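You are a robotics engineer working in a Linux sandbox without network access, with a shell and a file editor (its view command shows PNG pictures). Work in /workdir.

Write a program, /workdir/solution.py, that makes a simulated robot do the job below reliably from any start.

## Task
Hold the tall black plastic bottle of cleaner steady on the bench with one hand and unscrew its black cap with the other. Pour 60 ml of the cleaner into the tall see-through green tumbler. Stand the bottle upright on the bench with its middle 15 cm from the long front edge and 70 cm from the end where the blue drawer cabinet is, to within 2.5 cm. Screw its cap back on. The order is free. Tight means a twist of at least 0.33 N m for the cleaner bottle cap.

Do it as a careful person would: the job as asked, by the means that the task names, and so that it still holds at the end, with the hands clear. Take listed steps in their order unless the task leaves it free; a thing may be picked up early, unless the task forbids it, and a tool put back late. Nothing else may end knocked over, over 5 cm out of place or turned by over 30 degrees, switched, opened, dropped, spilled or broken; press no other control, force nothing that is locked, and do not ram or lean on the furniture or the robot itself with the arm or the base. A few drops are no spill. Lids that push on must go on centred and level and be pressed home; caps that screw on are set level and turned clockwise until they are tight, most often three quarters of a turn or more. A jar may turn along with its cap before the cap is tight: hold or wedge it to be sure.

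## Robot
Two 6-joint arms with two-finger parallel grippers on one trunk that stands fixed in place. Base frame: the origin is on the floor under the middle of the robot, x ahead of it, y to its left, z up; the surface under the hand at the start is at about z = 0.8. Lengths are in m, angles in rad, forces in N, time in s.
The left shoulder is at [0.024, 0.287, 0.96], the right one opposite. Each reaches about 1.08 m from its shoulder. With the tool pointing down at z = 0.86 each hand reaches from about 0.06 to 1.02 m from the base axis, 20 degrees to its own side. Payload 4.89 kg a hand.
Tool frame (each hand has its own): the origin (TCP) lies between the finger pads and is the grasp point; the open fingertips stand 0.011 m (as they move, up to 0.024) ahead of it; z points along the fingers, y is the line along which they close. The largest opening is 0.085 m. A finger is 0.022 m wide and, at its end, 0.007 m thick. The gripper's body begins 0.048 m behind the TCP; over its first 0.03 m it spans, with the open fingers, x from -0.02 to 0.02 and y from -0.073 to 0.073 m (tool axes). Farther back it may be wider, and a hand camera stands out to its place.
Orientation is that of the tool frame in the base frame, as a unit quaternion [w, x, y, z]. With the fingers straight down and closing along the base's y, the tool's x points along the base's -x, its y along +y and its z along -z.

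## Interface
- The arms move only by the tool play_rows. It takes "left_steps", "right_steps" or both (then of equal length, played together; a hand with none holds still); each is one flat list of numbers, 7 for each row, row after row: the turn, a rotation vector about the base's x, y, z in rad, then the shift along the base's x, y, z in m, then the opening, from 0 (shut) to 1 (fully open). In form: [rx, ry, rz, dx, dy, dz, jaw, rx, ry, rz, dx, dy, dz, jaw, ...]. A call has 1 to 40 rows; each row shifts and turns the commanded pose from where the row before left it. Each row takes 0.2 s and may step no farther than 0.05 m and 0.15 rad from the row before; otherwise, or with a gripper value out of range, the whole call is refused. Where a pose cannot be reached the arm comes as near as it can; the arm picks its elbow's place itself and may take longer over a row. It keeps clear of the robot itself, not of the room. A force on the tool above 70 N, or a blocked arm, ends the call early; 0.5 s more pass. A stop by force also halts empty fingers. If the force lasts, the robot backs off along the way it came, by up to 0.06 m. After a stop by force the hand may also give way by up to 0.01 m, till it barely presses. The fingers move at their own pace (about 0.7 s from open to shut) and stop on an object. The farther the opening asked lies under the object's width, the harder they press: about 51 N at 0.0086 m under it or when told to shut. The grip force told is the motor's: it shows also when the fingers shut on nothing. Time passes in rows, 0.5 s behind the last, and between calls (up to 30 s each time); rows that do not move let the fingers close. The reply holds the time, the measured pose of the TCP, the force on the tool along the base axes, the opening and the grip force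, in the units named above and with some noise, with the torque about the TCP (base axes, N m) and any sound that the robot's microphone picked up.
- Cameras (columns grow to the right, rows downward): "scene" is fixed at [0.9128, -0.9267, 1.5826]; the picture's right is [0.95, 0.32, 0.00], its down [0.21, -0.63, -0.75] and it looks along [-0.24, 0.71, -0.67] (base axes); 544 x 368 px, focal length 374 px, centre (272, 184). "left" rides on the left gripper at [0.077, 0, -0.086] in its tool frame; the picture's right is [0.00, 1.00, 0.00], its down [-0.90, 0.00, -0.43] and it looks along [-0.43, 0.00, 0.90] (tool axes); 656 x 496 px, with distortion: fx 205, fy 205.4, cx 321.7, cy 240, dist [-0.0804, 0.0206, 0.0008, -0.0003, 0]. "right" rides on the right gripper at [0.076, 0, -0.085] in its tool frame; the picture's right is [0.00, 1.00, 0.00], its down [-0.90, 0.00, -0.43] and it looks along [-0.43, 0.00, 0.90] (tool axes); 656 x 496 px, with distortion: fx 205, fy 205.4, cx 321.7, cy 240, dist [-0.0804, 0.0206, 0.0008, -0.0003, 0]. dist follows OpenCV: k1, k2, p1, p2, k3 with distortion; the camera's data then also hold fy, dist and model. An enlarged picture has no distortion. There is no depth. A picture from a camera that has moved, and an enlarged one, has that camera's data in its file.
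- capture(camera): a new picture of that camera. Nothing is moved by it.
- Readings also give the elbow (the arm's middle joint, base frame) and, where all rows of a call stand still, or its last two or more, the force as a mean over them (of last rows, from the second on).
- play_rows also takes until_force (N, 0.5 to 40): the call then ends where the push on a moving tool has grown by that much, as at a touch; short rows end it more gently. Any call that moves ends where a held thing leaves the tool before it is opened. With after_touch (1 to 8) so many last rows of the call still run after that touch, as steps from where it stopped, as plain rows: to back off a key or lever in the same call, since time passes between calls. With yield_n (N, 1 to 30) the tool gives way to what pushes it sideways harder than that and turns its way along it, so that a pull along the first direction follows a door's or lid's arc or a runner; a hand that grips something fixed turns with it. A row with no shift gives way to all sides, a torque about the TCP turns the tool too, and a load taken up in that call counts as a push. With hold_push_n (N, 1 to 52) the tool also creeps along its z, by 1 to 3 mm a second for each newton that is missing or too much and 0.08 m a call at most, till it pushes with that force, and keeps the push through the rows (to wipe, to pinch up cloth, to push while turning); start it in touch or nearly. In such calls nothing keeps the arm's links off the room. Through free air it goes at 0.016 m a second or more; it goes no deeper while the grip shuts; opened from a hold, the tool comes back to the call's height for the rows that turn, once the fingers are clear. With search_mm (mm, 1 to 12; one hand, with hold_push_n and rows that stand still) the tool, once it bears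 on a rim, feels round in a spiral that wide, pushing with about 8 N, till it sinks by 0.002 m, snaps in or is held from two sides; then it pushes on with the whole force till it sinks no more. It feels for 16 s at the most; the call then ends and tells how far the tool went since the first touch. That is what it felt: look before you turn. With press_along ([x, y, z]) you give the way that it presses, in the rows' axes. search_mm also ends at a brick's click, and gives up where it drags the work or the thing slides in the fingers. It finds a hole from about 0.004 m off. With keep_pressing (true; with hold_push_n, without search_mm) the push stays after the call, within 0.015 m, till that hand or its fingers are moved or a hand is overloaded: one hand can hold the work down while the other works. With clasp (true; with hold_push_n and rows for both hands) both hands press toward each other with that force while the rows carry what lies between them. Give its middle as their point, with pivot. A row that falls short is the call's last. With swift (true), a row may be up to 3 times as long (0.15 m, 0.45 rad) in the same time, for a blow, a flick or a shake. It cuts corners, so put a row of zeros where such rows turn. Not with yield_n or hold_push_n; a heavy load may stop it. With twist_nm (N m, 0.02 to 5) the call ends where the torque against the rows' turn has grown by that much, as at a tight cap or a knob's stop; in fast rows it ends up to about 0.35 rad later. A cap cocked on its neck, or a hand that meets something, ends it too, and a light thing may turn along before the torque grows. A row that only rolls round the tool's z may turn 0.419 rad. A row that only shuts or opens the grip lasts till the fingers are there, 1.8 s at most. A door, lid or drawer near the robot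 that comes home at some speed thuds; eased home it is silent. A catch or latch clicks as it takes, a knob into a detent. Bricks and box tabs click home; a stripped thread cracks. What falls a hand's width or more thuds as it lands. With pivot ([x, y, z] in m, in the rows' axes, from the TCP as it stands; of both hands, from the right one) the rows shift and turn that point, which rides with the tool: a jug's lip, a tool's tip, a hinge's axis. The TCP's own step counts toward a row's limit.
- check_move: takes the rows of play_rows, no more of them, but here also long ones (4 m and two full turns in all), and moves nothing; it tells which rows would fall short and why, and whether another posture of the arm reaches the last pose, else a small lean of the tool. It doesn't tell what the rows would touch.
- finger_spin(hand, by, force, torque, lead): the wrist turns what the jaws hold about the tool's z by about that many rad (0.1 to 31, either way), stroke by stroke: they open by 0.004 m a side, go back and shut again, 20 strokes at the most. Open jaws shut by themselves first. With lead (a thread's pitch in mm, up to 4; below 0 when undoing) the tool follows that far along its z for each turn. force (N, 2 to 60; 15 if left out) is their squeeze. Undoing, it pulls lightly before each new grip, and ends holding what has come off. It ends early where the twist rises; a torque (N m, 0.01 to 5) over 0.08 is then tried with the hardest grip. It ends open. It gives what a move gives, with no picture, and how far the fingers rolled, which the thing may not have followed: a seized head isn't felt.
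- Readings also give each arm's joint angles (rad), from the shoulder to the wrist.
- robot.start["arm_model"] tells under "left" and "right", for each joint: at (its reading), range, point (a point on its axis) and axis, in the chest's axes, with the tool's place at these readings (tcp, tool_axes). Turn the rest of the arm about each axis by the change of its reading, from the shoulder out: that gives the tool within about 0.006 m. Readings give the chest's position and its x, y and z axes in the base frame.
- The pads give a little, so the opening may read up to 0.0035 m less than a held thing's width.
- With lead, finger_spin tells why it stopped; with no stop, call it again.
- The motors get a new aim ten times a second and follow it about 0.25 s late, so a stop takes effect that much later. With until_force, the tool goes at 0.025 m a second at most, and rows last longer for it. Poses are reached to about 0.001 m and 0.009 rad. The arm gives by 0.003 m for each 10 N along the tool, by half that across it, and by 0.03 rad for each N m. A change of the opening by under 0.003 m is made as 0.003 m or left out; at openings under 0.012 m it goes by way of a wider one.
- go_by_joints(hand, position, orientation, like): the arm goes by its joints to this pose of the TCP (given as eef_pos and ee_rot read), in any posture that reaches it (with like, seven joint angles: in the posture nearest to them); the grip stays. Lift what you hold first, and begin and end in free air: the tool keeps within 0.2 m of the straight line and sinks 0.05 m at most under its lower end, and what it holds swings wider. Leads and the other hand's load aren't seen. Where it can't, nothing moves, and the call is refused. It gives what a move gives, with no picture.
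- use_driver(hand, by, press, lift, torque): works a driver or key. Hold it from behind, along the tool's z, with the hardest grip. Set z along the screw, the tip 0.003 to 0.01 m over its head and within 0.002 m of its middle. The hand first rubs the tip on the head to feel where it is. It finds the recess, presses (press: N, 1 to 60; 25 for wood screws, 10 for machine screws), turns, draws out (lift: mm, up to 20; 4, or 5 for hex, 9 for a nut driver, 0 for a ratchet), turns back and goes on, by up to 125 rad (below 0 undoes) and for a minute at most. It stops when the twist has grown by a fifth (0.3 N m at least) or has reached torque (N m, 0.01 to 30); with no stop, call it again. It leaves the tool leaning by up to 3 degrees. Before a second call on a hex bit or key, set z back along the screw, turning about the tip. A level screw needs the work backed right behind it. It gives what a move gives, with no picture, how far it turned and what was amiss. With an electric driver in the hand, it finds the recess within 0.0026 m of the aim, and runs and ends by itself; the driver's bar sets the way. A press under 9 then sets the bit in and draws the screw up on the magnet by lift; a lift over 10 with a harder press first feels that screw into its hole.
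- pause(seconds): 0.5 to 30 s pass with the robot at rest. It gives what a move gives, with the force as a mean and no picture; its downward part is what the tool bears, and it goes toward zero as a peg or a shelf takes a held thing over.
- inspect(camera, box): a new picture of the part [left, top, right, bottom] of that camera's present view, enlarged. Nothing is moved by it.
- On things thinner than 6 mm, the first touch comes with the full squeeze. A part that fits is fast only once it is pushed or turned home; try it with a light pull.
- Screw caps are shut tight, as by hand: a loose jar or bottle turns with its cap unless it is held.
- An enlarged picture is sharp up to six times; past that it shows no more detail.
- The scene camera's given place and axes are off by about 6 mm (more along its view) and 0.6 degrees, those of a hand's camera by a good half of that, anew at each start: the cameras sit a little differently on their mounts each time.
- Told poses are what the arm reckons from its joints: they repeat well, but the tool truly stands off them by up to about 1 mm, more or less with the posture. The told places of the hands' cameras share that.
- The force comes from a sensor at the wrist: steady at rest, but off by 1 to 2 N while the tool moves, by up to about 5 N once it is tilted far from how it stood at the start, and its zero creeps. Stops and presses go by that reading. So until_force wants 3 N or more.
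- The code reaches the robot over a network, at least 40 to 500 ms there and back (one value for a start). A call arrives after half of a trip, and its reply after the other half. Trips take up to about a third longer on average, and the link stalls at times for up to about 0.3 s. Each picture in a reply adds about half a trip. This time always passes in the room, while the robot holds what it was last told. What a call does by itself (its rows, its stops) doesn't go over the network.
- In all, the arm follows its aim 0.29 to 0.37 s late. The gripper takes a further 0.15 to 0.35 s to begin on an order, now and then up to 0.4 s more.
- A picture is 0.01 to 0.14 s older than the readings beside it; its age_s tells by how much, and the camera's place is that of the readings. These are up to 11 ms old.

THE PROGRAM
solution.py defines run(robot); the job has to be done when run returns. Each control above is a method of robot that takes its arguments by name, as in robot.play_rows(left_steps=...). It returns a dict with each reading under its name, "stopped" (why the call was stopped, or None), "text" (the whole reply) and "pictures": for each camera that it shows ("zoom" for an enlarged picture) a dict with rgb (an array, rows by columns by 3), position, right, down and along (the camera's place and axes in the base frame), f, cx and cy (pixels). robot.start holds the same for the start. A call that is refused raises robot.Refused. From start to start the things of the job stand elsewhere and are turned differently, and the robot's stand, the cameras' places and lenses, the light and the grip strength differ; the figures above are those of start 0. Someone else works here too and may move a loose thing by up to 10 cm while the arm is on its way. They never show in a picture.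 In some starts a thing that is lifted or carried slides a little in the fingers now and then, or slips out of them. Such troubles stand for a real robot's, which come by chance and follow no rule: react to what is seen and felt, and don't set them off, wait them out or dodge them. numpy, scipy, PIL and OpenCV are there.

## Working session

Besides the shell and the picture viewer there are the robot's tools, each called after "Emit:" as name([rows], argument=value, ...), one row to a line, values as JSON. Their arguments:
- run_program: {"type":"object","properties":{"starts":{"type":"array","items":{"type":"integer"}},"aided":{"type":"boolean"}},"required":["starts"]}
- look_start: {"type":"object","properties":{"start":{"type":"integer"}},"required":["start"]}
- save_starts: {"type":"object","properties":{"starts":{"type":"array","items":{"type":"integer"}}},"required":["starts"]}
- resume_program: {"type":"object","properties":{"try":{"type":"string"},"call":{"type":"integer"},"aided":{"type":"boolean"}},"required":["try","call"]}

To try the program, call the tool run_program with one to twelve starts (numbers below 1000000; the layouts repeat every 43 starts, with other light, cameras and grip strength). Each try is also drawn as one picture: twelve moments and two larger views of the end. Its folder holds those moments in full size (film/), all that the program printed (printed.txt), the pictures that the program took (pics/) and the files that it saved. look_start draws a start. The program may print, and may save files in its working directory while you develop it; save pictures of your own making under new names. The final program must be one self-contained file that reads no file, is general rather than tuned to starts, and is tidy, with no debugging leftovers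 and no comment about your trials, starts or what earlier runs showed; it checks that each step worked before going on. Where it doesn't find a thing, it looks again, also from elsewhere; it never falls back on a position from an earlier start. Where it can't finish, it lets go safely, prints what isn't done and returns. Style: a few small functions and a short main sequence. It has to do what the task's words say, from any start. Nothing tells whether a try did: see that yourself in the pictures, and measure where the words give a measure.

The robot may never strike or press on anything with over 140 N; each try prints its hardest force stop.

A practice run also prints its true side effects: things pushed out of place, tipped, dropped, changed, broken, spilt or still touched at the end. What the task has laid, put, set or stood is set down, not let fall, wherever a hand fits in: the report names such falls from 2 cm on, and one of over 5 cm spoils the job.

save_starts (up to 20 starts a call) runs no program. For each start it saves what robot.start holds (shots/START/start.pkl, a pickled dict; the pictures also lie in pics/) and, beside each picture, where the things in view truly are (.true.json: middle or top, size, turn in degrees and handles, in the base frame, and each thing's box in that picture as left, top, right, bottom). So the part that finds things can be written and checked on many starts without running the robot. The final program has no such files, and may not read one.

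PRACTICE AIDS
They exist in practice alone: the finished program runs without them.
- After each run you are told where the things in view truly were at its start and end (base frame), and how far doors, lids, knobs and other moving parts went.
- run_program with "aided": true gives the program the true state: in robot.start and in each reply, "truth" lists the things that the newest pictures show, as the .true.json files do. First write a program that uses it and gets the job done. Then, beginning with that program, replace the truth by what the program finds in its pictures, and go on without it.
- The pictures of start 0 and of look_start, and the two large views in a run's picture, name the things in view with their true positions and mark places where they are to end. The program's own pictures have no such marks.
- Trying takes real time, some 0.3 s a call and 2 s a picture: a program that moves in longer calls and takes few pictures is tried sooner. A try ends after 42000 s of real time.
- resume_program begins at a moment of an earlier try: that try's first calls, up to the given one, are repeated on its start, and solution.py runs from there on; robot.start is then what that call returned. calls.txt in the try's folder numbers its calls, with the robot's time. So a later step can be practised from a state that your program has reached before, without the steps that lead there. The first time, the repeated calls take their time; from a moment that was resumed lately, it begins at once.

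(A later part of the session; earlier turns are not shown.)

```bash
cd /workdir; ls; wc -l src/*; cat build.sh exp.sh; cat src/a_head.py src/b_vision.py
```

```text
build.sh
e1.py
e2.py
e3.py
e4.py
e5.py
e6.py
exp.sh
kin.py
lib0.py
mont.py
pics
pk.py
reach.py
runs
shots
sol.py
solution.py
src
src_v1
start0
t1.py
t10.py
t11.py
t12.py
t2.py
t3.py
t4.py
t5.py
t6.py
t7.py
t8.py
t9.py
tab.py
v
vis.py
x1.py
x2.py
x3.py
   44 src/a_head.py
  198 src/b_vision.py
   69 src/c_vision2.py
   56 src/d_flow.py
  116 src/e_rig.py
  407 src/f_steps.py
   34 src/z_dev.py
  924 total
cd /workdir; cat src/[a-f]_*.py > sol.py
if [ "$1" = final ]; then grep -vE '^\s*print\("([A-Z]+"|dip:)' sol.py > solution.py; else cat sol.py src/z_dev.py > solution.py; fi
python3 -c "import solution"; rm -f log.txt
cd /workdir; cat src/[a-f]_*.py > sol.py; cat sol.py src/z_dev.py $1 > solution.py; python3 -c "import solution"; rm -f log.txt
"""Unscrew the cleaner bottle, pour 60 ml into the green tumbler, stand the bottle at its place and cap it.

The right hand works from above: it measures the bench, brings the bottle and handles the cap.
The left hand works from the side: it holds the bottle, pours, and reads the level in the tumbler.
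Lengths are in m, angles in rad, amounts in ml.
"""
import cv2
import numpy as np
from scipy.ndimage import gaussian_filter, map_coordinates
from scipy.optimize import brentq, minimize
from scipy.spatial.transform import Rotation

# The job.
AMOUNT = 60.0
FROM_FRONT, FROM_END = 0.15, 0.70
TWIST = 0.5

# The things; their shapes are (radius, height over the foot).
UP = np.array([0.0, 0.0, 1.0])
BENCH_Z = 0.80
BODY = [(0.034, 0.0), (0.034, 0.130), (0.0245, 0.146), (0.0123, 0.153)]
NECK = [(0.0123, 0.153), (0.0123, 0.165)]
CAP = [(0.016, 0.1545), (0.016, 0.1675)]
NECK_RADIUS, BOTTLE_HEIGHT = NECK[1]
WALL, EMPTY_GRAMS, PITCH_MM = 0.001, 52, 3
TUMBLER_INSIDE = [(0.0168, 0.004), (0.0234, 0.0915)]
RIM_RADIUS, RIM_HEIGHT = 0.02465, 0.0915

# The grips: heights over the bottle's foot, and the middle of its mouth in the left tool's axes.
ROW_TIME, FULL_OPENING = 0.2, 0.085
CAP_GRIP, BODY_GRIP, BODY_OPENING = 0.177, 0.075, 0.055
MOUTH = np.array([BOTTLE_HEIGHT - BODY_GRIP, 0, -0.011])
HOLD_YAW, POUR_YAW = -1.0, -0.8
CAP_YAW = HOLD_YAW + np.pi / 2
CARRY_Z = 1.0

# The pour: the flow is WEIR * head ** 2, and at a smaller head than BRISK_HEAD it tends to run down the neck.
WEIR, BRISK_HEAD, LIP_BACK = 3.1e5, 0.0062, 0.004


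class Failure(Exception):
    """A step that could not be done."""


# ---------------------------------------------------------------- pictures

def project(pic, points):
    """Pixels (..., 2) of base-frame points; what the lens cannot see gets NaN."""
    rel = np.asarray(points) - pic["position"]
    depth = rel @ pic["along"]
    depth = np.where(depth > 0.01, depth, np.nan)
    x, y = rel @ pic["right"] / depth, rel @ pic["down"] / depth
    k1, k2, p1, p2, k3 = pic.get("dist", np.zeros(5))
    r2 = x * x + y * y
    gain = np.where(r2 < 6, 1 + r2 * (k1 + r2 * (k2 + r2 * k3)), np.nan)
    u = x * gain + 2 * p1 * x * y + p2 * (r2 + 2 * x * x)
    v = y * gain + 2 * p2 * x * y + p1 * (r2 + 2 * y * y)
    return np.stack([pic["cx"] + pic["f"] * u, pic["cy"] + pic.get("fy", pic["f"]) * v], -1)


def sample(image, pixels):
    """Values of a one-channel image at pixels (..., 2); NaN outside it."""
    pixels = np.nan_to_num(pixels, nan=-9.0)
    return map_coordinates(image, [pixels[..., 1], pixels[..., 0]], order=1, cval=np.nan)


def logs(pic, blur):
    """The smoothed red, green and blue planes on a log scale, where light and colour cast only add."""
    return np.log(gaussian_filter(pic["rgb"].astype(np.float32), (blur, blur, 0)) + 8).transpose(2, 0, 1)


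def pixels_per_mm(pic, point):
    return pic["f"] / max((point - pic["position"]) @ pic["along"], 0.05) / 1000


def at_height(point, z):
    return np.array([point[0], point[1], z])


def plane(centre, half, step):
    """A level square grid of points round centre; rows go along x, columns along y."""
    ticks = np.arange(-half, half + step / 2, step)
    x, y = np.meshgrid(ticks, ticks, indexing="ij")
    return np.asarray(centre) + np.stack([x, y, 0 * x], -1)


def circle(radius, count=48):
    angle = np.arange(count) * 2 * np.pi / count
    return radius * np.stack([np.cos(angle), np.sin(angle), 0 * angle], -1)


def drum(centre, radius, below=0.0, above=0.0):
    """Points on an upright drum round centre."""
    return np.vstack([centre + circle(radius, 12) + height * UP for height in (-below, above)])


def ring_normals(pixels):
    """Outward unit normals of closed curves (..., points, 2)."""
    normals = (np.roll(pixels, -1, -2) - np.roll(pixels, 1, -2))[..., ::-1] * [1, -1]
    across = pixels - np.roll(pixels, pixels.shape[-2] // 2, -2)
    sense = np.sign(np.nansum(normals * across, (-2, -1), keepdims=True))
    return sense * normals / np.linalg.norm(normals, axis=-1, keepdims=True)


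def peaks(scores, grid, count, apart):
    """The grid points of the highest local maxima, best first."""
    top = np.flatnonzero(scores == cv2.dilate(scores, np.ones((2 * apart + 1,) * 2, np.uint8)))
    return grid.reshape(-1, 3)[top[np.argsort(-scores.ravel()[top])[:count]]]


def climb(score, start):
    """The local maximum of score within millimetres of start, and its value."""
    simplex = np.vstack([start, start + 0.001 * np.eye(len(start))])
    best = minimize(lambda x: -score(x), start, method="Nelder-Mead",
                    options=dict(initial_simplex=simplex, xatol=5e-5, fatol=1e-3, maxfev=150))
    return best.x, -best.fun


# ---------------------------------------------------------------- the bench

def wood_map(pic, grid):
    """1 where the grid shows orange wood, 0 where it shows something else, NaN out of view."""
    red, _, blue = logs(pic, 1.0)
    warmth = sample(red - blue, project(pic, grid))
    seen = np.isfinite(warmth)
    scaled = np.clip(warmth[seen] * 150, 0, 255).astype(np.uint8)
    split = cv2.threshold(scaled, 0, 1, cv2.THRESH_OTSU)[0] / 150
    return np.where(seen, warmth > split, np.nan)


def wood_starts(wood, grid, run=12):
    """In each column, the first point where a run of other things gives way to a run of wood."""
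    sums = np.lib.stride_tricks.sliding_window_view(wood, run, axis=0).mean(-1)
    rise = np.nan_to_num(sums[run:] - sums[:-run])
    points = []
    for column in np.flatnonzero(rise.max(0) > 0.9):
        first = np.argmax(rise[:, column] > 0.9)
        row = first + np.argmax(rise[first:first + run, column]) + run
        points.append((grid[row, column, :2] + grid[row - 1, column, :2]) / 2)
    return np.reshape(points, (-1, 2))


def straight_edge(points, inward, least):
    """The line that most points lie on as (normal, offset), with the normal near inward; or None."""
    if len(points) < least:
        return None
    angles = np.arctan2(inward[1], inward[0]) + np.linspace(-0.4, 0.4, 161)
    normals = np.stack([np.cos(angles), np.sin(angles)], -1)
    away = normals @ points.T
    near = np.abs(away - np.median(away, 1, keepdims=True)) < 0.004
    on = points[near[near.sum(1).argmax()]]
    if len(on) < max(least, 0.5 * len(points)):
        return None
    normal = np.linalg.svd(on - on.mean(0), full_matrices=False)[2][1]
    normal *= np.sign(normal @ inward)
    return normal, normal @ on.mean(0)


def front_edge(pic):
    grid = plane([0.45, pic["position"][1], BENCH_Z], 0.3, 0.002)
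    return straight_edge(wood_starts(wood_map(pic, grid), grid), [1, 0], 80)


def end_edge(pic, front):
    """The bench's right-hand end, where the drawer cabinet is, taken along the bare front planks."""
    grid = plane([0.5, pic["position"][1], BENCH_Z], 0.4, 0.002)
    points = wood_starts(wood_map(pic, grid).T, grid.transpose(1, 0, 2))
    behind = points @ front[0] - front[1]
    points = points[(behind > 0.01) & (behind < 0.2)]
    inward = np.array([-front[0][1], front[0][0]])
    edge = straight_edge(points, inward, 35)
    return edge and (inward, np.median(points @ inward))


# ---------------------------------------------------------------- the bottle

OUTLINE_POINTS = 90


def outline(pic, profile, foot, turn=np.eye(3)):
    """Points round the outline of a convex turned shape, relative to its foot, and their outward pixel normals."""
    points = np.vstack([circle(radius) + height * UP for radius, height in profile]) @ turn.T
    pixels = project(pic, foot + points)
    if not np.isfinite(pixels).all():
        return np.zeros((0, 3)), np.zeros((0, 2))
    hull = cv2.convexHull(pixels.astype(np.float32), returnPoints=False)[:, 0]
    hull = np.append(hull, hull[0])
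    length = np.append(0, np.cumsum(np.linalg.norm(np.diff(pixels[hull], axis=0), axis=1)))
    ticks = np.linspace(0, length[-1], OUTLINE_POINTS, endpoint=False)
    points = np.stack([np.interp(ticks, length, points[hull, k]) for k in range(3)], -1)
    return points, ring_normals(project(pic, foot + points))


def darker_inside(pic, gray, points, normals, gap):
    """For each outline point, by how much the picture steps from dark within to light without."""
    pixels = project(pic, points)
    return np.maximum(np.nan_to_num(sample(gray, pixels + gap * normals) - sample(gray, pixels - gap * normals)), 0)


def outline_score(pic, places, shape, size):
    """Up to 1: how well a dark shape's outline fits at each of the places, to within size pixels."""
    steps = darker_inside(pic, logs(pic, 0.7 * size).mean(0), places[:, None] + shape[0], shape[1], 1.5 * size)
    return np.tanh(1.5 * steps).sum(-1) / OUTLINE_POINTS


def spot_bottle(pics):
    """Places where every picture shows the black of the bottle's upper body, best first."""
    grid = plane([0.62, 0, BENCH_Z + 0.115], 0.42, 0.006)
    votes = []
    for pic in pics:
        gray = logs(pic, 0.7).mean(0)
        dark = np.nan_to_num(np.clip(np.median(gray) - sample(gray, project(pic, grid)), -0.3, 1.2))
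        votes.append(gaussian_filter(dark, 3) - 0.8 * gaussian_filter(dark, 10))
    return peaks(np.min(votes, 0) + np.mean(votes, 0), grid, 4, 10)


def fit_bottle(pic, guess, reach):
    """The foot of the capped bottle that stands within reach of guess, and how well its outline fits."""
    foot = at_height(guess, BENCH_Z)
    scale = pic["f"] / np.linalg.norm(foot + 0.12 * UP - pic["position"])
    for half, step in ((reach, 0.006), (0.012, 0.002), (0.003, 0.0005)):
        feet = plane(foot, half, step).reshape(-1, 3)
        scores = outline_score(pic, feet, outline(pic, BODY + CAP, foot), max(1.0, 0.6 * step * scale))
        foot = feet[scores.argmax()]
    return foot, scores.max()


def fit_part(pic, profile, guess, turn, ways, reach):
    """The top of the neck or cap, within reach of guess along the ways, and its fit; turn's z is its axis."""
    def sharpness(shift):
        return np.sum(darker_inside(pic, gray, guess + shift @ ways + shape[0], shape[1], 0.25 * scale) ** 0.7)

    shape = outline(pic, [(radius, height - profile[-1][1]) for radius, height in profile], guess, turn)
    scale = pixels_per_mm(pic, guess)
    ticks = np.arange(-reach, reach + 1e-4, 0.0015)
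    shifts = np.stack(np.meshgrid(*[ticks] * len(ways)), -1).reshape(-1, len(ways))
    scores = outline_score(pic, guess + shifts @ ways, shape, 0.8 * scale)
    gray = gaussian_filter(pic["rgb"].mean(-1), 0.15 * scale)
    shift, _ = max((climb(sharpness, start) for start in shifts[np.argsort(-scores)[:8]]), key=lambda fit: fit[1])
    return guess + shift @ ways, scores.max()
```

```bash
cd /workdir; cat src/c_vision2.py src/d_flow.py src/e_rig.py src/z_dev.py
```

```text
# ---------------------------------------------------------------- the tumbler

def rim_score(pic, gray, centres, gap):
    """Up to 1: how clearly a thin pale level ring of the tumbler's size shows round each of the centres."""
    pixels = project(pic, centres[..., None, :] + circle(RIM_RADIUS))
    normals = gap * ring_normals(pixels)
    ridge = sample(gray, pixels) - np.maximum(sample(gray, pixels + normals), sample(gray, pixels - normals))
    return np.tanh(4 * np.maximum(np.nan_to_num(ridge), -0.05)).mean(-1)


def spot_rims(pic, middle, reach, count):
    """The likeliest rims at the tumbler's height within reach of middle, best first."""
    middle = at_height(middle, BENCH_Z + RIM_HEIGHT)
    scale = pixels_per_mm(pic, middle)
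    gray = logs(pic, max(0.7, scale)).mean(0)
    grid = plane(middle, reach, 0.002)
    return peaks(np.array([rim_score(pic, gray, row, max(2.0, 3 * scale)) for row in grid]), grid, count, 8)


def fit_rim(pic, guess, reach):
    """The middle of the rim within reach of guess, in three dimensions, and how clearly it shows."""
    guess = spot_rims(pic, guess, reach, 1)[0]
    scale = pixels_per_mm(pic, guess)
    sight = (guess - pic["position"]) / np.linalg.norm(guess - pic["position"])
    starts = np.arange(-0.016, 0.0161, 0.002)[:, None, None, None] * sight + plane(guess, 0.004, 0.001)
    starts = starts.reshape(-1, 3)
    gray, gap = logs(pic, max(0.7, 0.45 * scale)).mean(0), max(2.0, 1.6 * scale)
    return climb(lambda centre: rim_score(pic, gray, centre, gap), starts[rim_score(pic, gray, starts, gap).argmax()])


def align_rim(pic, rim):
    """The known rim, shifted a little across the line of sight to where this picture shows it."""
    scale = pixels_per_mm(pic, rim)
    across = np.cross(UP, rim - pic["position"])
    ticks = np.arange(-0.003, 0.0031, 0.00025)
    rims = (rim + ticks[:, None, None] * across / np.linalg.norm(across) + ticks[:, None] * UP).reshape(-1, 3)
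    return rims[rim_score(pic, logs(pic, 0.3 * scale).mean(0), rims, 1.3 * scale).argmax()]


def greenness(pic, rim):
    """How much greener the tumbler's wall is than its colourless rim."""
    red, green, _ = logs(pic, 1.0)
    wall = rim + np.vstack([circle(0.01) - depth * UP for depth in (0.02, 0.03, 0.04)])
    tint = [np.nanmedian(sample(green - red, project(pic, p))) for p in (wall, rim + circle(RIM_RADIUS))]
    return tint[0] - tint[1]


def inner_radius(depth):
    (low, floor), (high, top) = TUMBLER_INSIDE
    return low + (high - low) * depth / (top - floor)


def millilitres(depth):
    low, high = inner_radius(0), inner_radius(depth)
    return 1e6 * np.pi * depth * (low * low + low * high + high * high) / 3


def read_level(pic, rim):
    """The amount in the tumbler, from the pale disc of its surface; None if none shows above the stained foot."""
    depths = np.arange(0.018, 0.08, 0.0002)
    heights = depths + TUMBLER_INSIDE[0][1] - RIM_HEIGHT
    discs = inner_radius(depths)[:, None, None] * circle(1, 120) + heights[:, None, None] * UP
    pixels, scale = project(pic, align_rim(pic, rim) + discs), pixels_per_mm(pic, rim)
    gray, outward = logs(pic, 0.3 * scale).mean(0), 0.5 * scale * ring_normals(pixels)
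    scores = np.tanh(np.nan_to_num(sample(gray, pixels - outward) - sample(gray, pixels + outward)) / 0.06).mean(1)
    print("LEVEL", millilitres(depths[scores.argmax()]), scores.max(), rim, align_rim(pic, rim) - rim)
    return millilitres(depths[scores.argmax()]) if scores.max() > 0.3 else None


# ---------------------------------------------------------------- how the bottle pours

def bottle_radius(height):
    return np.interp(height, *np.transpose(BODY + NECK[1:])[::-1])


def held_volume(tilt, head):
    """The amount in the bottle at this tilt when its surface stands head above the lip."""
    height = np.linspace(0.002, BOTTLE_HEIGHT, 82)
    radius = bottle_radius(height) - WALL
    wet = (np.asarray(head)[..., None] + (height[-1] - height) * np.cos(tilt)) / np.sin(tilt) - radius[-1]
    part = np.clip(wet / radius, -1, 1)
    area = radius ** 2 * (np.arccos(-part) + part * np.sqrt(1 - part ** 2))
    return 1e6 * area.mean(-1) * (height[-1] - height[0])


def solve(rising, value, low, high):
    """Where between low and high a rising function reaches value, or comes nearest to it."""
    value = np.clip(value, rising(low), rising(high))
    return brentq(lambda x: rising(x) - value, low, high, xtol=1e-3 * (high - low) / 4)


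def tilt_for(volume, head):
    """The tilt at which that amount stands head above the lip."""
    return solve(lambda tilt: -held_volume(tilt, head), -volume, 0.5, 1.9)


def outflow(volume, tilts):
    """The amount that runs over the lip while the bottle takes one tilt a row."""
    heads, step = np.linspace(0, 0.02, 21), 0.04
    times = np.arange(0, ROW_TIME * (len(tilts) - 1), step)
    left = volume
    for tilt in np.interp(times, ROW_TIME * np.arange(len(tilts)), tilts):
        left -= step * WEIR * np.interp(left, held_volume(tilt, heads), heads) ** 2
    return volume - left


def plan_dip(volume, rest, wanted):
    """The tilts, one a row, of a brisk dip from rest and back that pours the wanted amount."""
    def dip(tilt, hold):
        return np.concatenate([rest + ramp * (tilt - rest), [tilt] * hold, rest + ramp[-2::-1] * (tilt - rest)])

    brisk = tilt_for(volume - wanted / 2, BRISK_HEAD)
    ramp = np.linspace(0, 1, int((brisk + 0.02 - rest) / 0.14) + 2)
    hold = next((rows for rows in range(24) if outflow(volume, dip(brisk, rows)) >= wanted), 24)
    return dip(solve(lambda tilt: outflow(volume, dip(tilt, hold)), wanted, rest, brisk + 0.02), hold)


def lip_height(tilt):
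    """How far over the rim the lip has to be for the bottle's shoulder to clear it."""
    down = np.linspace(0, 0.06, 61)
    out = bottle_radius(BOTTLE_HEIGHT - down) - NECK_RADIUS
    back, drop = down * np.sin(tilt) - out * np.cos(tilt), down * np.cos(tilt) + out * np.sin(tilt)
    return drop[back < RIM_RADIUS - LIP_BACK + 0.003].max() + 0.005


# ---------------------------------------------------------------- the robot

def turned(axis, angle):
    return Rotation.from_rotvec(angle * np.asarray(axis, float)).as_matrix()


def from_above(yaw):
    """Tool axes that point down; at yaw 0 the camera is on the robot's side."""
    return turned(UP, yaw) @ np.diag([-1.0, 1.0, -1.0])


def from_side(yaw, pitch=0.0, tilt=0.0):
    """Tool axes that point toward yaw, camera on top; tilt tips a held bottle to the left."""
    level = np.array([[0.0, 0.0, 1.0], [0.0, -1.0, 0.0], [1.0, 0.0, 0.0]])
    return turned(UP, yaw) @ turned([0, 1, 0], pitch) @ level @ turned(UP, -tilt)


class Rig:
    """The robot with its latest readings, its commanded poses and what is known of its cameras."""

    def __init__(self, robot):
        self.robot, self.now, hands = robot, robot.start, ("left", "right")
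        self.aim = {hand: self.pose(hand) for hand in hands}
        self.jaw = {hand: min(1.0, self.width(hand) / FULL_OPENING) for hand in hands}
        self.lens = {hand: (robot.start["pictures"][hand], *self.pose(hand)) for hand in hands}
        self.camera_error = {hand: np.zeros(3) for hand in hands}

    def call(self, name, **arguments):
        reply = getattr(self.robot, name)(**arguments)
        self.now = {**self.now, **reply}
        return reply

    def pose(self, hand):
        turn = Rotation.from_quat(np.roll(self.now[hand + "_ee_rot"], -1))
        return np.array(self.now[hand + "_eef_pos"]), turn.as_matrix()

    def width(self, hand):
        return self.now[hand + "_width"]

    def holds(self, hand):
        """Whether the left fingers are shut on the bottle's body, or the right ones on its cap."""
        low, high = (0.060, 0.070) if hand == "left" else (0.028, 0.036)
        return low < self.width(hand) < high and self.jaw[hand] * FULL_OPENING < low

    def play(self, hand, poses, **options):
        """Go through (position, axes) poses, one a row. Returns why it stopped, or None."""
        rows = [[*Rotation.from_matrix(b[1] @ a[1].T).as_rotvec(), *(b[0] - a[0]), self.jaw[hand]]
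                for a, b in zip([self.aim[hand], *poses], poses)]
        for first in range(0, len(rows), 40):
            steps = np.ravel(rows[first:first + 40]).tolist()
            stopped = self.call("play_rows", **{hand + "_steps": steps}, **options)["stopped"]
            if stopped:
                break
        self.aim[hand] = self.pose(hand) if stopped or "hold_push_n" in options else poses[-1]
        return stopped

    def line(self, hand, position, axes=None, step=0.04, swing=0.12):
        """The poses of a straight way from where the hand is."""
        here, now = self.aim[hand]
        turn = np.zeros(3) if axes is None else Rotation.from_matrix(axes @ now.T).as_rotvec()
        count = int(max(np.linalg.norm(position - here) / step, np.linalg.norm(turn) / swing)) + 1
        return [(here + k / count * (position - here), turned(turn, k / count) @ now) for k in range(1, count + 1)]

    def move(self, hand, position, axes=None, step=0.04, swing=0.12):
        """Go straight through free air, and arrive."""
        stopped = self.play(hand, self.line(hand, position, axes, step, swing))
        if stopped or np.linalg.norm(self.pose(hand)[0] - position) > 0.01:
            raise Failure(f"the {hand} hand did not get to {np.round(position, 2)}: {stopped or 'out of reach'}")

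    def shift(self, hand, by, step=0.02):
        self.move(hand, self.aim[hand][0] + by, step=step)

    def feel(self, hand, position, force):
        """Go slowly toward position; true if it was stopped on the way, as by a touch."""
        axes = self.aim[hand][1]
        stopped = self.play(hand, self.line(hand, position, step=0.003), until_force=force)
        self.aim[hand] = self.aim[hand][0], axes
        return bool(stopped)

    def grip(self, hand, opening):
        self.jaw[hand] = opening / FULL_OPENING
        self.play(hand, [self.aim[hand]])

    def spin(self, by, torque):
        """Turn the cap along its thread with the right hand."""
        reply = self.call("finger_spin", hand="right", by=by, force=30, torque=torque, lead=np.sign(by) * PITCH_MM)
        self.aim["right"] = self.pose("right")
        print("SPIN", reply["stopped"], reply.get("fingers rolled"), self.pose("right")[0], self.width("right"), self.width("left"))
        return reply

    def load(self, hand):
        """The downward force on the hand, averaged over many small moves, since each leaves another error."""
        forces = []
        for k in range(24):
            self.shift(hand, 0.004 * (-1) ** k * UP)
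            forces.append(-self.now[hand + "_ft_force"][2])
        print("LOAD", hand, np.mean(forces), np.std(forces))
        return np.mean(forces)

    def look(self, hand, points=None):
        """A picture from the hand's camera: whole, or enlarged to just hold these points."""
        here, axes = self.pose(hand)
        lens, then, axes_then = self.lens[hand]
        pixels = np.array([np.nan]) if points is None else project(lens, (points - here) @ axes @ axes_then.T + then)
        if np.isfinite(pixels).any():
            size = np.array(lens["rgb"].shape[1::-1])
            low, high = np.clip(np.nanmin(pixels, 0), 0, size), np.clip(np.nanmax(pixels, 0), 0, size)
            half = size * max(((high - low) / size).max(), 1 / 6) / 2
            middle = np.clip((low + high) / 2, half, size - half)
            box = [int(edge) for edge in (*(middle - half), *(middle + half))]
            pic = self.call("inspect", camera=hand, box=box)["pictures"]["zoom"]
        else:
            pic = self.call("capture", camera=hand)["pictures"][hand]
        return {**pic, "position": pic["position"] - axes @ self.camera_error[hand]}




# ---- development logging
np.set_printoptions(precision=4, suppress=True, linewidth=200)
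import pickle as _pickle, builtins as _b
_log = open("log.txt", "a", buffering=1)
def print(*a, **k):
    _b.print(*a, **k, file=_log)
    if a and isinstance(a[0], str) and not a[0].isupper() and not a[0].startswith("  ["):
        _b.print(*a, **k)
_call = Rig.call
_count = [0]
def _logged(self, name, **arguments):
    reply = _call(self, name, **arguments)
    _count[0] += 1
    if reply.get("stopped"):
        print(f"  [{_count[0]} t={self.now.get('time_s')} {name} stopped: {reply['stopped']}]")
    if "sound" in reply.get("text", "") or "heard" in reply.get("text", ""):
        print(f"  [{_count[0]} SOUND", [l for l in reply["text"].splitlines() if "sound" in l or "heard" in l])
    for cam, pic in (reply.get("pictures") or {}).items():
        things = {t["name"][-7:]: (t["centre"], t["tilt"]) for t in reply.get("truth", []) if t["name"] in ("cleaner bottle", "cleaner bottle cap", "rinse tumbler")}
        _pickle.dump((pic, {k: v for k, v in self.now.items() if k != "pictures"}), open(f"p{_count[0]}.pkl", "wb"))
        print(f"  [p{_count[0]} t={self.now.get('time_s')} {arguments.get('camera')} {things or ''}]")
    return reply
Rig.call = _logged
def resumed(robot, left=None, right=None):
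    start = dict(robot.start)
    start.update(robot.pause(seconds=0.5))
    start["pictures"] = {h: robot.capture(camera=h)["pictures"][h] for h in ("left", "right")}
    robot.start = start
    rig = Rig(robot)
    if left is not None: rig.jaw["left"] = left
    if right is not None: rig.jaw["right"] = right
    return rig
```

```bash
cd /workdir; cat src/f_steps.py
```

```text
# ---------------------------------------------------------------- finding things

def find_goal(rig):
    """Measure the bench's front edge and cabinet end from above its corner; returns the bottle's place."""
    rough = [front_edge(rig.robot.start["pictures"][hand]) for hand in ("left", "right")]
    x, y = np.mean([edge[1] for edge in rough if edge] or [0.35]) + 0.14, -0.6
    for _ in range(6):
        rig.move("right", np.array([x, y, 1.12]), from_above(0))
        pic = rig.look("right")
        front = front_edge(pic)
        end = front and end_edge(pic, front)
        print("EDGES", front, end)
        if not end:
            x, y = x + (0 if front else 0.04), max(y - 0.12, -0.9)
            continue
        corner = np.linalg.solve([front[0], end[0]], [front[1], end[1]])
        if abs(y - corner[1] - 0.1) < 0.07:
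            rig.move("right", np.array([x, min(y + 0.55, -0.25), 1.12]))
            front = front_edge(rig.look("right")) or front
            print("MIDDLE", front)
            return at_height(np.linalg.solve([front[0], end[0]], [front[1] + FROM_FRONT, end[1] + FROM_END]), BENCH_Z)
        x, y = corner + [0.14, 0.1]
    raise Failure("the bench's corner was not found")


def search_tumbler(rig, views, middle, reach):
    """Look round middle from one pose of the left hand after another; returns the middle of the tumbler's rim."""
    for position, axes in views:
        rig.move("left", position, axes, step=0.02, swing=0.06)
        for spot in spot_rims(rig.look("left", drum(middle, reach)), middle, reach, 4):
            pic = rig.look("left", drum(spot, 0.045, 0.07))
            rim, score = fit_rim(pic, spot, 0.012)
            print("RIM", spot, rim, score, greenness(pic, rim))
            if score > 0.45 and greenness(pic, rim) > 0.03:
                return rim
    raise Failure("the tumbler was not found")


def find_tumbler(rig, goal):
    """Turn the left hand to its sideways posture and search the back of the bench with it."""
    views = [(np.array([0.62, y, 1.15]), from_side(yaw, 0.35)) for y, yaw in ((0.32, -0.4), (0.2, -0.1), (0.25, -0.8))]
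    rig.call("go_by_joints", hand="left", position=views[0][0].tolist(), like=[-0.2, 0, 0, 2.0, 0.3, -1.1, 0],
             orientation=np.roll(Rotation.from_matrix(views[0][1]).as_quat(), 1).tolist())
    rig.aim["left"] = views[0]
    rim = search_tumbler(rig, views, at_height(goal + [0.4, 0.25, 0], BENCH_Z + RIM_HEIGHT), 0.24)
    rig.move("left", np.array([0.6, 0.42, 1.1]), from_side(-0.2))
    return rim


def find_bottle(rig):
    """The foot of the capped bottle, on which two pictures from above agree."""
    pics = []
    for x, y in ((0.5, -0.25), (0.5, -0.05), (0.6, -0.2), (0.45, 0.05), (0.55, -0.35)):
        rig.move("right", np.array([x, y, 1.17]), from_above(0))
        pics = pics[-1:] + [rig.look("right")]
        for spot in spot_bottle(pics) if len(pics) == 2 else []:
            (other, first), (foot, second) = (fit_bottle(pic, spot, 0.03) for pic in pics)
            print("FOUND", other, first, foot, second)
            if first + second > 0.85 and np.linalg.norm(foot - other) < 0.015:
                return foot
    raise Failure("the bottle was not found")


def see_bottle(rig, guess):
    """The capped bottle's foot, as the right camera shows it near guess; or None."""
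    foot, score = fit_bottle(rig.look("right"), guess, 0.13)
    print("BOTTLE", foot, score)
    return foot if score > 0.3 else None


def see_part(rig, profile, guess, turn, ways, reach):
    """The top of the neck or cap, as the left camera shows it near guess; or None."""
    size = reach + 0.017
    top, score = fit_part(rig.look("left", drum(guess, size, size, size)), profile, guess, turn, ways, reach)
    print("PART", "cap" if profile is CAP else "neck", top, top - guess, score)
    return top if score > 0.3 else None


def see_mouth(rig, last):
    """The middle of the held bottle's mouth in the left tool's axes, near where it last was."""
    for _ in range(2):
        here, axes = rig.pose("left")
        mouth = see_part(rig, NECK, here + axes @ last, axes[:, [1, 2, 0]], np.eye(3), 0.018)
        if mouth is not None and rig.holds("left"):
            print("MOUTH", (mouth - here) @ axes)
            return (mouth - here) @ axes
        rig.shift("left", 0.01 * UP)
    raise Failure("the bottle's open neck is not seen in the left hand")


# ---------------------------------------------------------------- bringing the bottle

def centre_over_bottle(rig, foot):
    """Look down on the bottle from two sides, which also gives the right camera's own error. Returns its foot."""
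    sides = from_above(CAP_YAW - 2.4), from_above(CAP_YAW)
    for _ in range(5):
        seen = []
        for axes in sides:
            rig.move("right", foot + 0.25 * UP, axes, swing=0.14)
            seen.append(see_bottle(rig, foot))
        if seen[0] is None or seen[1] is None:
            foot = find_bottle(rig)
            continue
        error = np.append(np.linalg.solve((sides[0] - sides[1])[:2, :2], (seen[0] - seen[1])[:2]), 0)
        print("ERROR", error)
        if np.linalg.norm(error) < 0.012 and np.linalg.norm(seen[1] - foot) < 0.025:
            rig.camera_error["right"] += error
            return seen[1] - sides[1] @ error
        foot = seen[1]
    raise Failure("the bottle's place could not be measured")


def take_by_cap(rig, foot):
    """Come down over the standing bottle and close the right hand on its cap; false if it is not there."""
    for height in (0.205, CAP_GRIP):
        touched = rig.feel("right", foot + height * UP, 4)
        seen = see_bottle(rig, foot)
        if touched or seen is None or np.linalg.norm(seen - foot) > 0.006:
            return False
    rig.grip("right", 0)
    return rig.holds("right")


def bring_bottle(rig, goal):
    """Carry the shut bottle by its cap to the goal, where both hands reach it. Returns about how much it holds."""
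    for _ in range(5):
        rig.grip("right", 0.065)
        rig.move("right", at_height(rig.pose("right")[0], BENCH_Z + 0.25), step=0.02)
        foot = centre_over_bottle(rig, find_bottle(rig))
        tare = rig.load("right")
        try:
            if not take_by_cap(rig, foot):
                continue
            rig.shift("right", 0.016 * UP, step=0.006)
            volume = (rig.load("right") - tare) / 9.81 * 1000 - EMPTY_GRAMS
            rig.move("right", goal + (CAP_GRIP + 0.016) * UP, step=0.015)
        except Failure as trouble:
            print("Taking the bottle again:", trouble)
            continue
        if rig.feel("right", goal + (CAP_GRIP - 0.012) * UP, 3) and rig.holds("right") and volume > AMOUNT:
            print("SET", rig.pose("right")[0], volume)
            return volume
    raise Failure("the bottle could not be carried to its place")


# ---------------------------------------------------------------- holding it

def body_grip(foot, back=0.0):
    """The left hand's pose on the standing bottle's body, or so far back from it."""
    axes = from_side(HOLD_YAW)
    return foot + BOTTLE_HEIGHT * UP - axes @ (MOUTH + [0, 0, back]), axes


def close_on_body(rig, foot):
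    """Slide the open left hand round the bottle and close it, no farther than a firm grip needs."""
    rig.move("left", *body_grip(foot, 0.07), step=0.02)
    if rig.feel("left", body_grip(foot)[0], 4):
        rig.shift("left", -0.004 * from_side(HOLD_YAW)[:, 2])
    rig.grip("left", BODY_OPENING)
    if not rig.holds("left"):
        raise Failure("the left hand does not hold the bottle")


def hold_bottle(rig, goal):
    """Pass the standing bottle from the right hand to the left. Returns its foot."""
    rig.grip("right", 0.055)
    rig.move("left", body_grip(goal, 0.13)[0] + [0.05, 0.05, 0.12], from_side(HOLD_YAW))
    rig.move("left", *body_grip(goal, 0.11), step=0.03)
    foot = see_bottle(rig, goal)
    if foot is None or np.linalg.norm(foot - goal) > 0.02:
        raise Failure("the bottle does not stand where it was put")
    close_on_body(rig, foot)
    return foot


def retake_open_bottle(rig):
    """Let the open bottle stand free, find it from the side and take it afresh. Returns its foot."""
    here, axes = rig.pose("left")
    foot = at_height(here + axes @ MOUTH, BENCH_Z)
    rig.grip("left", FULL_OPENING)
    rig.shift("left", -0.11 * axes[:, 2])
    for _ in range(4):
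        rig.move("left", *body_grip(foot, 0.11), step=0.02)
        mouth = see_part(rig, NECK, foot + BOTTLE_HEIGHT * UP, np.eye(3), np.eye(3)[:2], 0.08)
        if mouth is None:
            rig.shift("left", -0.05 * axes[:, 2])
            mouth = see_part(rig, NECK, foot + BOTTLE_HEIGHT * UP, np.eye(3), np.eye(3)[:2], 0.12)
        if mouth is None:
            break
        aimed, foot = foot, at_height(mouth, BENCH_Z)
        if np.linalg.norm(foot - aimed) < 0.006:
            close_on_body(rig, foot)
            return foot
    raise Failure("the open bottle is not found standing")


def lift_bottle(rig):
    """Lift straight up, so that the open bottle comes down on its foot and can be taken again should it slip."""
    for _ in range(4):
        rig.play("left", rig.line("left", at_height(rig.aim["left"][0], CARRY_Z), step=0.008))
        if rig.holds("left"):
            return
        print("The bottle slipped; taking it again.")
        retake_open_bottle(rig)
    raise Failure("the bottle keeps slipping")


def stand_bottle(rig, goal):
    """Set the open bottle down flat at the goal and keep hold of it. Returns its foot."""
    grip, axes = body_grip(goal)
    rig.move("left", at_height(rig.aim["left"][0], CARRY_Z), step=0.015)
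    rig.move("left", at_height(grip, CARRY_Z), axes, step=0.02, swing=0.05)
    rig.play("left", rig.line("left", grip + 0.05 * UP, step=0.01))
    for _ in range(4):
        if rig.holds("left") and rig.feel("left", grip - 0.03 * UP, 3) and rig.holds("left"):
            here, axes = rig.pose("left")
            mouth = here + axes @ MOUTH
            seen = see_part(rig, NECK, mouth, np.eye(3), np.eye(3), 0.018)
            print("STAND", here - grip)
            if seen is not None and max(np.linalg.norm(seen - mouth), abs(here[2] - grip[2])) < 0.003:
                return at_height(seen, BENCH_Z)
        retake_open_bottle(rig)
        rig.play("left", rig.line("left", rig.aim["left"][0] + 0.01 * UP, step=0.005))
        if rig.holds("left"):
            rig.play("left", rig.line("left", grip + 0.01 * UP, step=0.008))
    raise Failure("the bottle could not be stood at its place")


# ---------------------------------------------------------------- the cap

def roll_back(rig):
    """Undo the right wrist's roll, the way round that its joint allows."""
    joints = rig.now["right_joint angles"]
    here, axes = rig.aim["right"]
    rig.play("right", [(here, axes @ turned(UP, k / 16 * (joints[0] - CAP_YAW - joints[6]))) for k in range(1, 17)])


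def spin_off(rig, seat):
    """Unscrew the cap and lift it clear of the neck."""
    for _ in range(3):
        rig.spin(-12, 1.5)
        if abs(rig.width("right") - 2 * CAP[0][0]) < 0.004:
            rig.jaw["right"] = 0.0
            rig.move("right", seat + 0.03 * UP, step=0.008)
            roll_back(rig)
            return
    raise Failure("the cap does not come off")


def unscrew(rig, foot):
    """Take the cap off and keep it aside. The bared neck, whose place is known, gives the left camera's error."""
    seat = foot + CAP_GRIP * UP
    rig.move("right", seat, from_above(CAP_YAW), step=0.005)
    spin_off(rig, seat)
    rig.move("right", seat + [0, -0.18, 0.03], from_above(CAP_YAW), step=0.02)
    here, axes = rig.pose("left")
    rig.camera_error["left"] = see_mouth(rig, MOUTH) - (foot + BOTTLE_HEIGHT * UP - here) @ axes
    print("LEFTERROR", rig.camera_error["left"])


def see_cap(rig, foot):
    """Show the held cap to the left camera; returns how far it has slid in the fingers."""
    for aside in ([0.04, 0.05, 0.05], [0.03, -0.05, 0.07]):
        rig.move("right", foot + CAP_GRIP * UP + from_side(HOLD_YAW) @ aside, from_above(CAP_YAW), step=0.02)
        here, axes = rig.pose("right")
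        top = here + (CAP[1][1] - CAP_GRIP) * UP
        seen = see_part(rig, CAP, top, np.eye(3), axes.T[[0, 2]], 0.018)
        if seen is not None and rig.holds("right"):
            return seen - top
    raise Failure("the cap is not seen in the right hand")


def screw_on(rig, foot):
    """Set the cap on the neck by feel, let it settle level, and turn it until it is tight."""
    seat = foot + CAP_GRIP * UP
    for _ in range(4):
        slid = see_cap(rig, foot)
        rig.move("right", at_height(seat - slid, seat[2] + 0.04), step=0.02)
        rig.move("right", seat - slid + 0.015 * UP, step=0.008)
        rig.play("right", [rig.aim["right"]] * 6, hold_push_n=6, search_mm=7)
        cap = rig.pose("right")[0] + slid
        print("SEATED", cap - seat, slid)
        if cap[2] > seat[2] + 0.0075:
            rig.shift("right", 0.025 * UP, step=0.008)
            continue
        rig.grip("right", 0.048)
        rig.move("right", at_height(seat, seat[2] + 0.003), from_above(CAP_YAW), step=0.005)
        reply = rig.spin(12, TWIST)
        if "torque asked" in (reply["stopped"] or "") and abs(reply["fingers rolled"]) > 3.5:
            rig.grip("right", 0.06)
            return
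        spin_off(rig, seat)
    raise Failure("the cap could not be screwed on")


# ---------------------------------------------------------------- pouring

def pour_pose(rim, mouth, tilt, lift=0.0):
    """The left hand's pose that has the bottle's lip just over the tumbler at this tilt."""
    axes = from_side(POUR_YAW, tilt=tilt)
    lip = rim + LIP_BACK * from_side(POUR_YAW)[:, 1] + (lip_height(tilt) + lift) * UP
    return lip - axes @ (mouth - [0, NECK_RADIUS, 0]), axes


def before_tumbler(rim, aside=0.0):
    """A pose that holds the bottle upright, well in front of the tumbler and above all that stands there."""
    return at_height(rim + [-0.3, aside, 0], CARRY_Z), from_side(POUR_YAW)


def aim_lip(rig, rim, mouth, rest):
    """Bring the lip down over the tumbler by sight, at a tilt that does not pour yet. Returns rim and mouth."""
    for _ in range(4):
        for lift in (0.06, 0.02):
            rig.move("left", *pour_pose(rim, mouth, rest, lift), step=0.012, swing=0.04)
            mouth = see_mouth(rig, mouth)
            seen, score = fit_rim(rig.look("left", drum(rim, 0.045, 0.06, 0.01)), rim, 0.02)
            print("NEAR", seen, score)
            if score < 0.4:
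                break
            rim = seen
        else:
            rig.move("left", *pour_pose(rim, mouth, rest), step=0.006)
            return rim, mouth
        rig.move("left", at_height(rig.aim["left"][0], CARRY_Z), step=0.012)
        rim = search_tumbler(rig, [before_tumbler(rim, aside) for aside in (0, -0.12, 0.1)], rim, 0.14)
    raise Failure("the lip could not be brought over the tumbler")


def gauge(rig, rim):
    """Back away, to see the liquid's surface at the flat angle where it shines, and read the amount."""
    rig.shift("left", from_side(POUR_YAW) @ [0, 0.05, -0.17], step=0.015)
    for _ in range(2):
        rig.call("pause", seconds=3)
        level = read_level(rig.look("left", drum(rim, 0.032, 0.095, 0.01)), rim)
        if level is not None:
            return level
        rig.shift("left", from_side(POUR_YAW) @ [0, 0.015, -0.05], step=0.015)
    return None


def pour(rig, rim, volume):
    """Pour in brisk dips; the level after each tells how full the bottle really is. Returns the amount poured."""
    rim = search_tumbler(rig, [before_tumbler(rim, aside) for aside in (0, -0.12, 0.1)], rim, 0.14)
    rest = min(tilt_for(volume, 0) - 0.12, 1.35)
    mouth, poured, unseen = MOUTH, 0.0, 0
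    for _ in range(7):
        rim, mouth = aim_lip(rig, rim, mouth, rest)
        tilts = plan_dip(volume, rest, min(AMOUNT - 1 - poured, 35))
        stopped = rig.play("left", [pour_pose(rim, mouth, tilt) for tilt in tilts[[0, 0, 0, *range(len(tilts))]]])
        if stopped:
            raise Failure(f"the pour was stopped: {stopped}")
        rig.call("pause", seconds=3)
        level = gauge(rig, rim)
        print("DIP", [round(volume, 1), np.round(tilts, 4).tolist(), round(outflow(volume, tilts), 1), level])
        print("dip: volume", round(volume), "expected", round(outflow(volume, tilts), 1), "level", level)
        if level is None:
            unseen += 1
            if unseen > 1 or poured:
                raise Failure("the level in the tumbler cannot be read")
            level = 12.0
        if level > AMOUNT - 3.5:
            return level
        gain, poured = max(level - poured, 1), level
        volume = solve(lambda before: outflow(before, tilts), gain, volume - 100, volume + 100) - gain
    raise Failure(f"only {poured:.0f} ml came out")


# ---------------------------------------------------------------- the job

def let_go(rig):
    """Set down whatever a hand still holds in the air, open both hands and take them clear."""
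    for hand, opening, lowest in (("right", 0.06, BENCH_Z + 0.02), ("left", FULL_OPENING, BENCH_Z + 0.055)):
        try:
            if rig.holds(hand):
                if hand == "left" and rig.pose(hand)[1][2, 0] < 0.99:
                    rig.move(hand, at_height(rig.aim[hand][0], CARRY_Z), from_side(POUR_YAW), step=0.015, swing=0.05)
                rig.feel(hand, at_height(rig.aim[hand][0], lowest), 3)
            rig.grip(hand, opening)
            rig.shift(hand, -0.11 * rig.aim[hand][1][:, 2])
        except (Failure, rig.robot.Refused) as trouble:
            print(f"The {hand} hand could not get clear:", trouble)


def run(robot):
    rig = Rig(robot)
    undone = ["unscrewing the cap", "pouring 60 ml", "standing the bottle at its place", "screwing the cap on"]
    try:
        goal = find_goal(rig)
        print("GOAL", goal)
        rim = find_tumbler(rig, goal)
        volume = bring_bottle(rig, goal)
        unscrew(rig, hold_bottle(rig, goal))
        undone.remove("unscrewing the cap")
        lift_bottle(rig)
        try:
            print(f"Poured {pour(rig, rim, volume):.0f} ml.")
            undone.remove("pouring 60 ml")
        except Failure as trouble:
            print("Trouble:", trouble)
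        foot = stand_bottle(rig, goal)
        undone.remove("standing the bottle at its place")
        screw_on(rig, foot)
        undone.remove("screwing the cap on")
    except (Failure, robot.Refused) as trouble:
        print("Trouble:", trouble)
    let_go(rig)
    print("Not done: " + ", ".join(undone) + "." if undone else "Done.")
```

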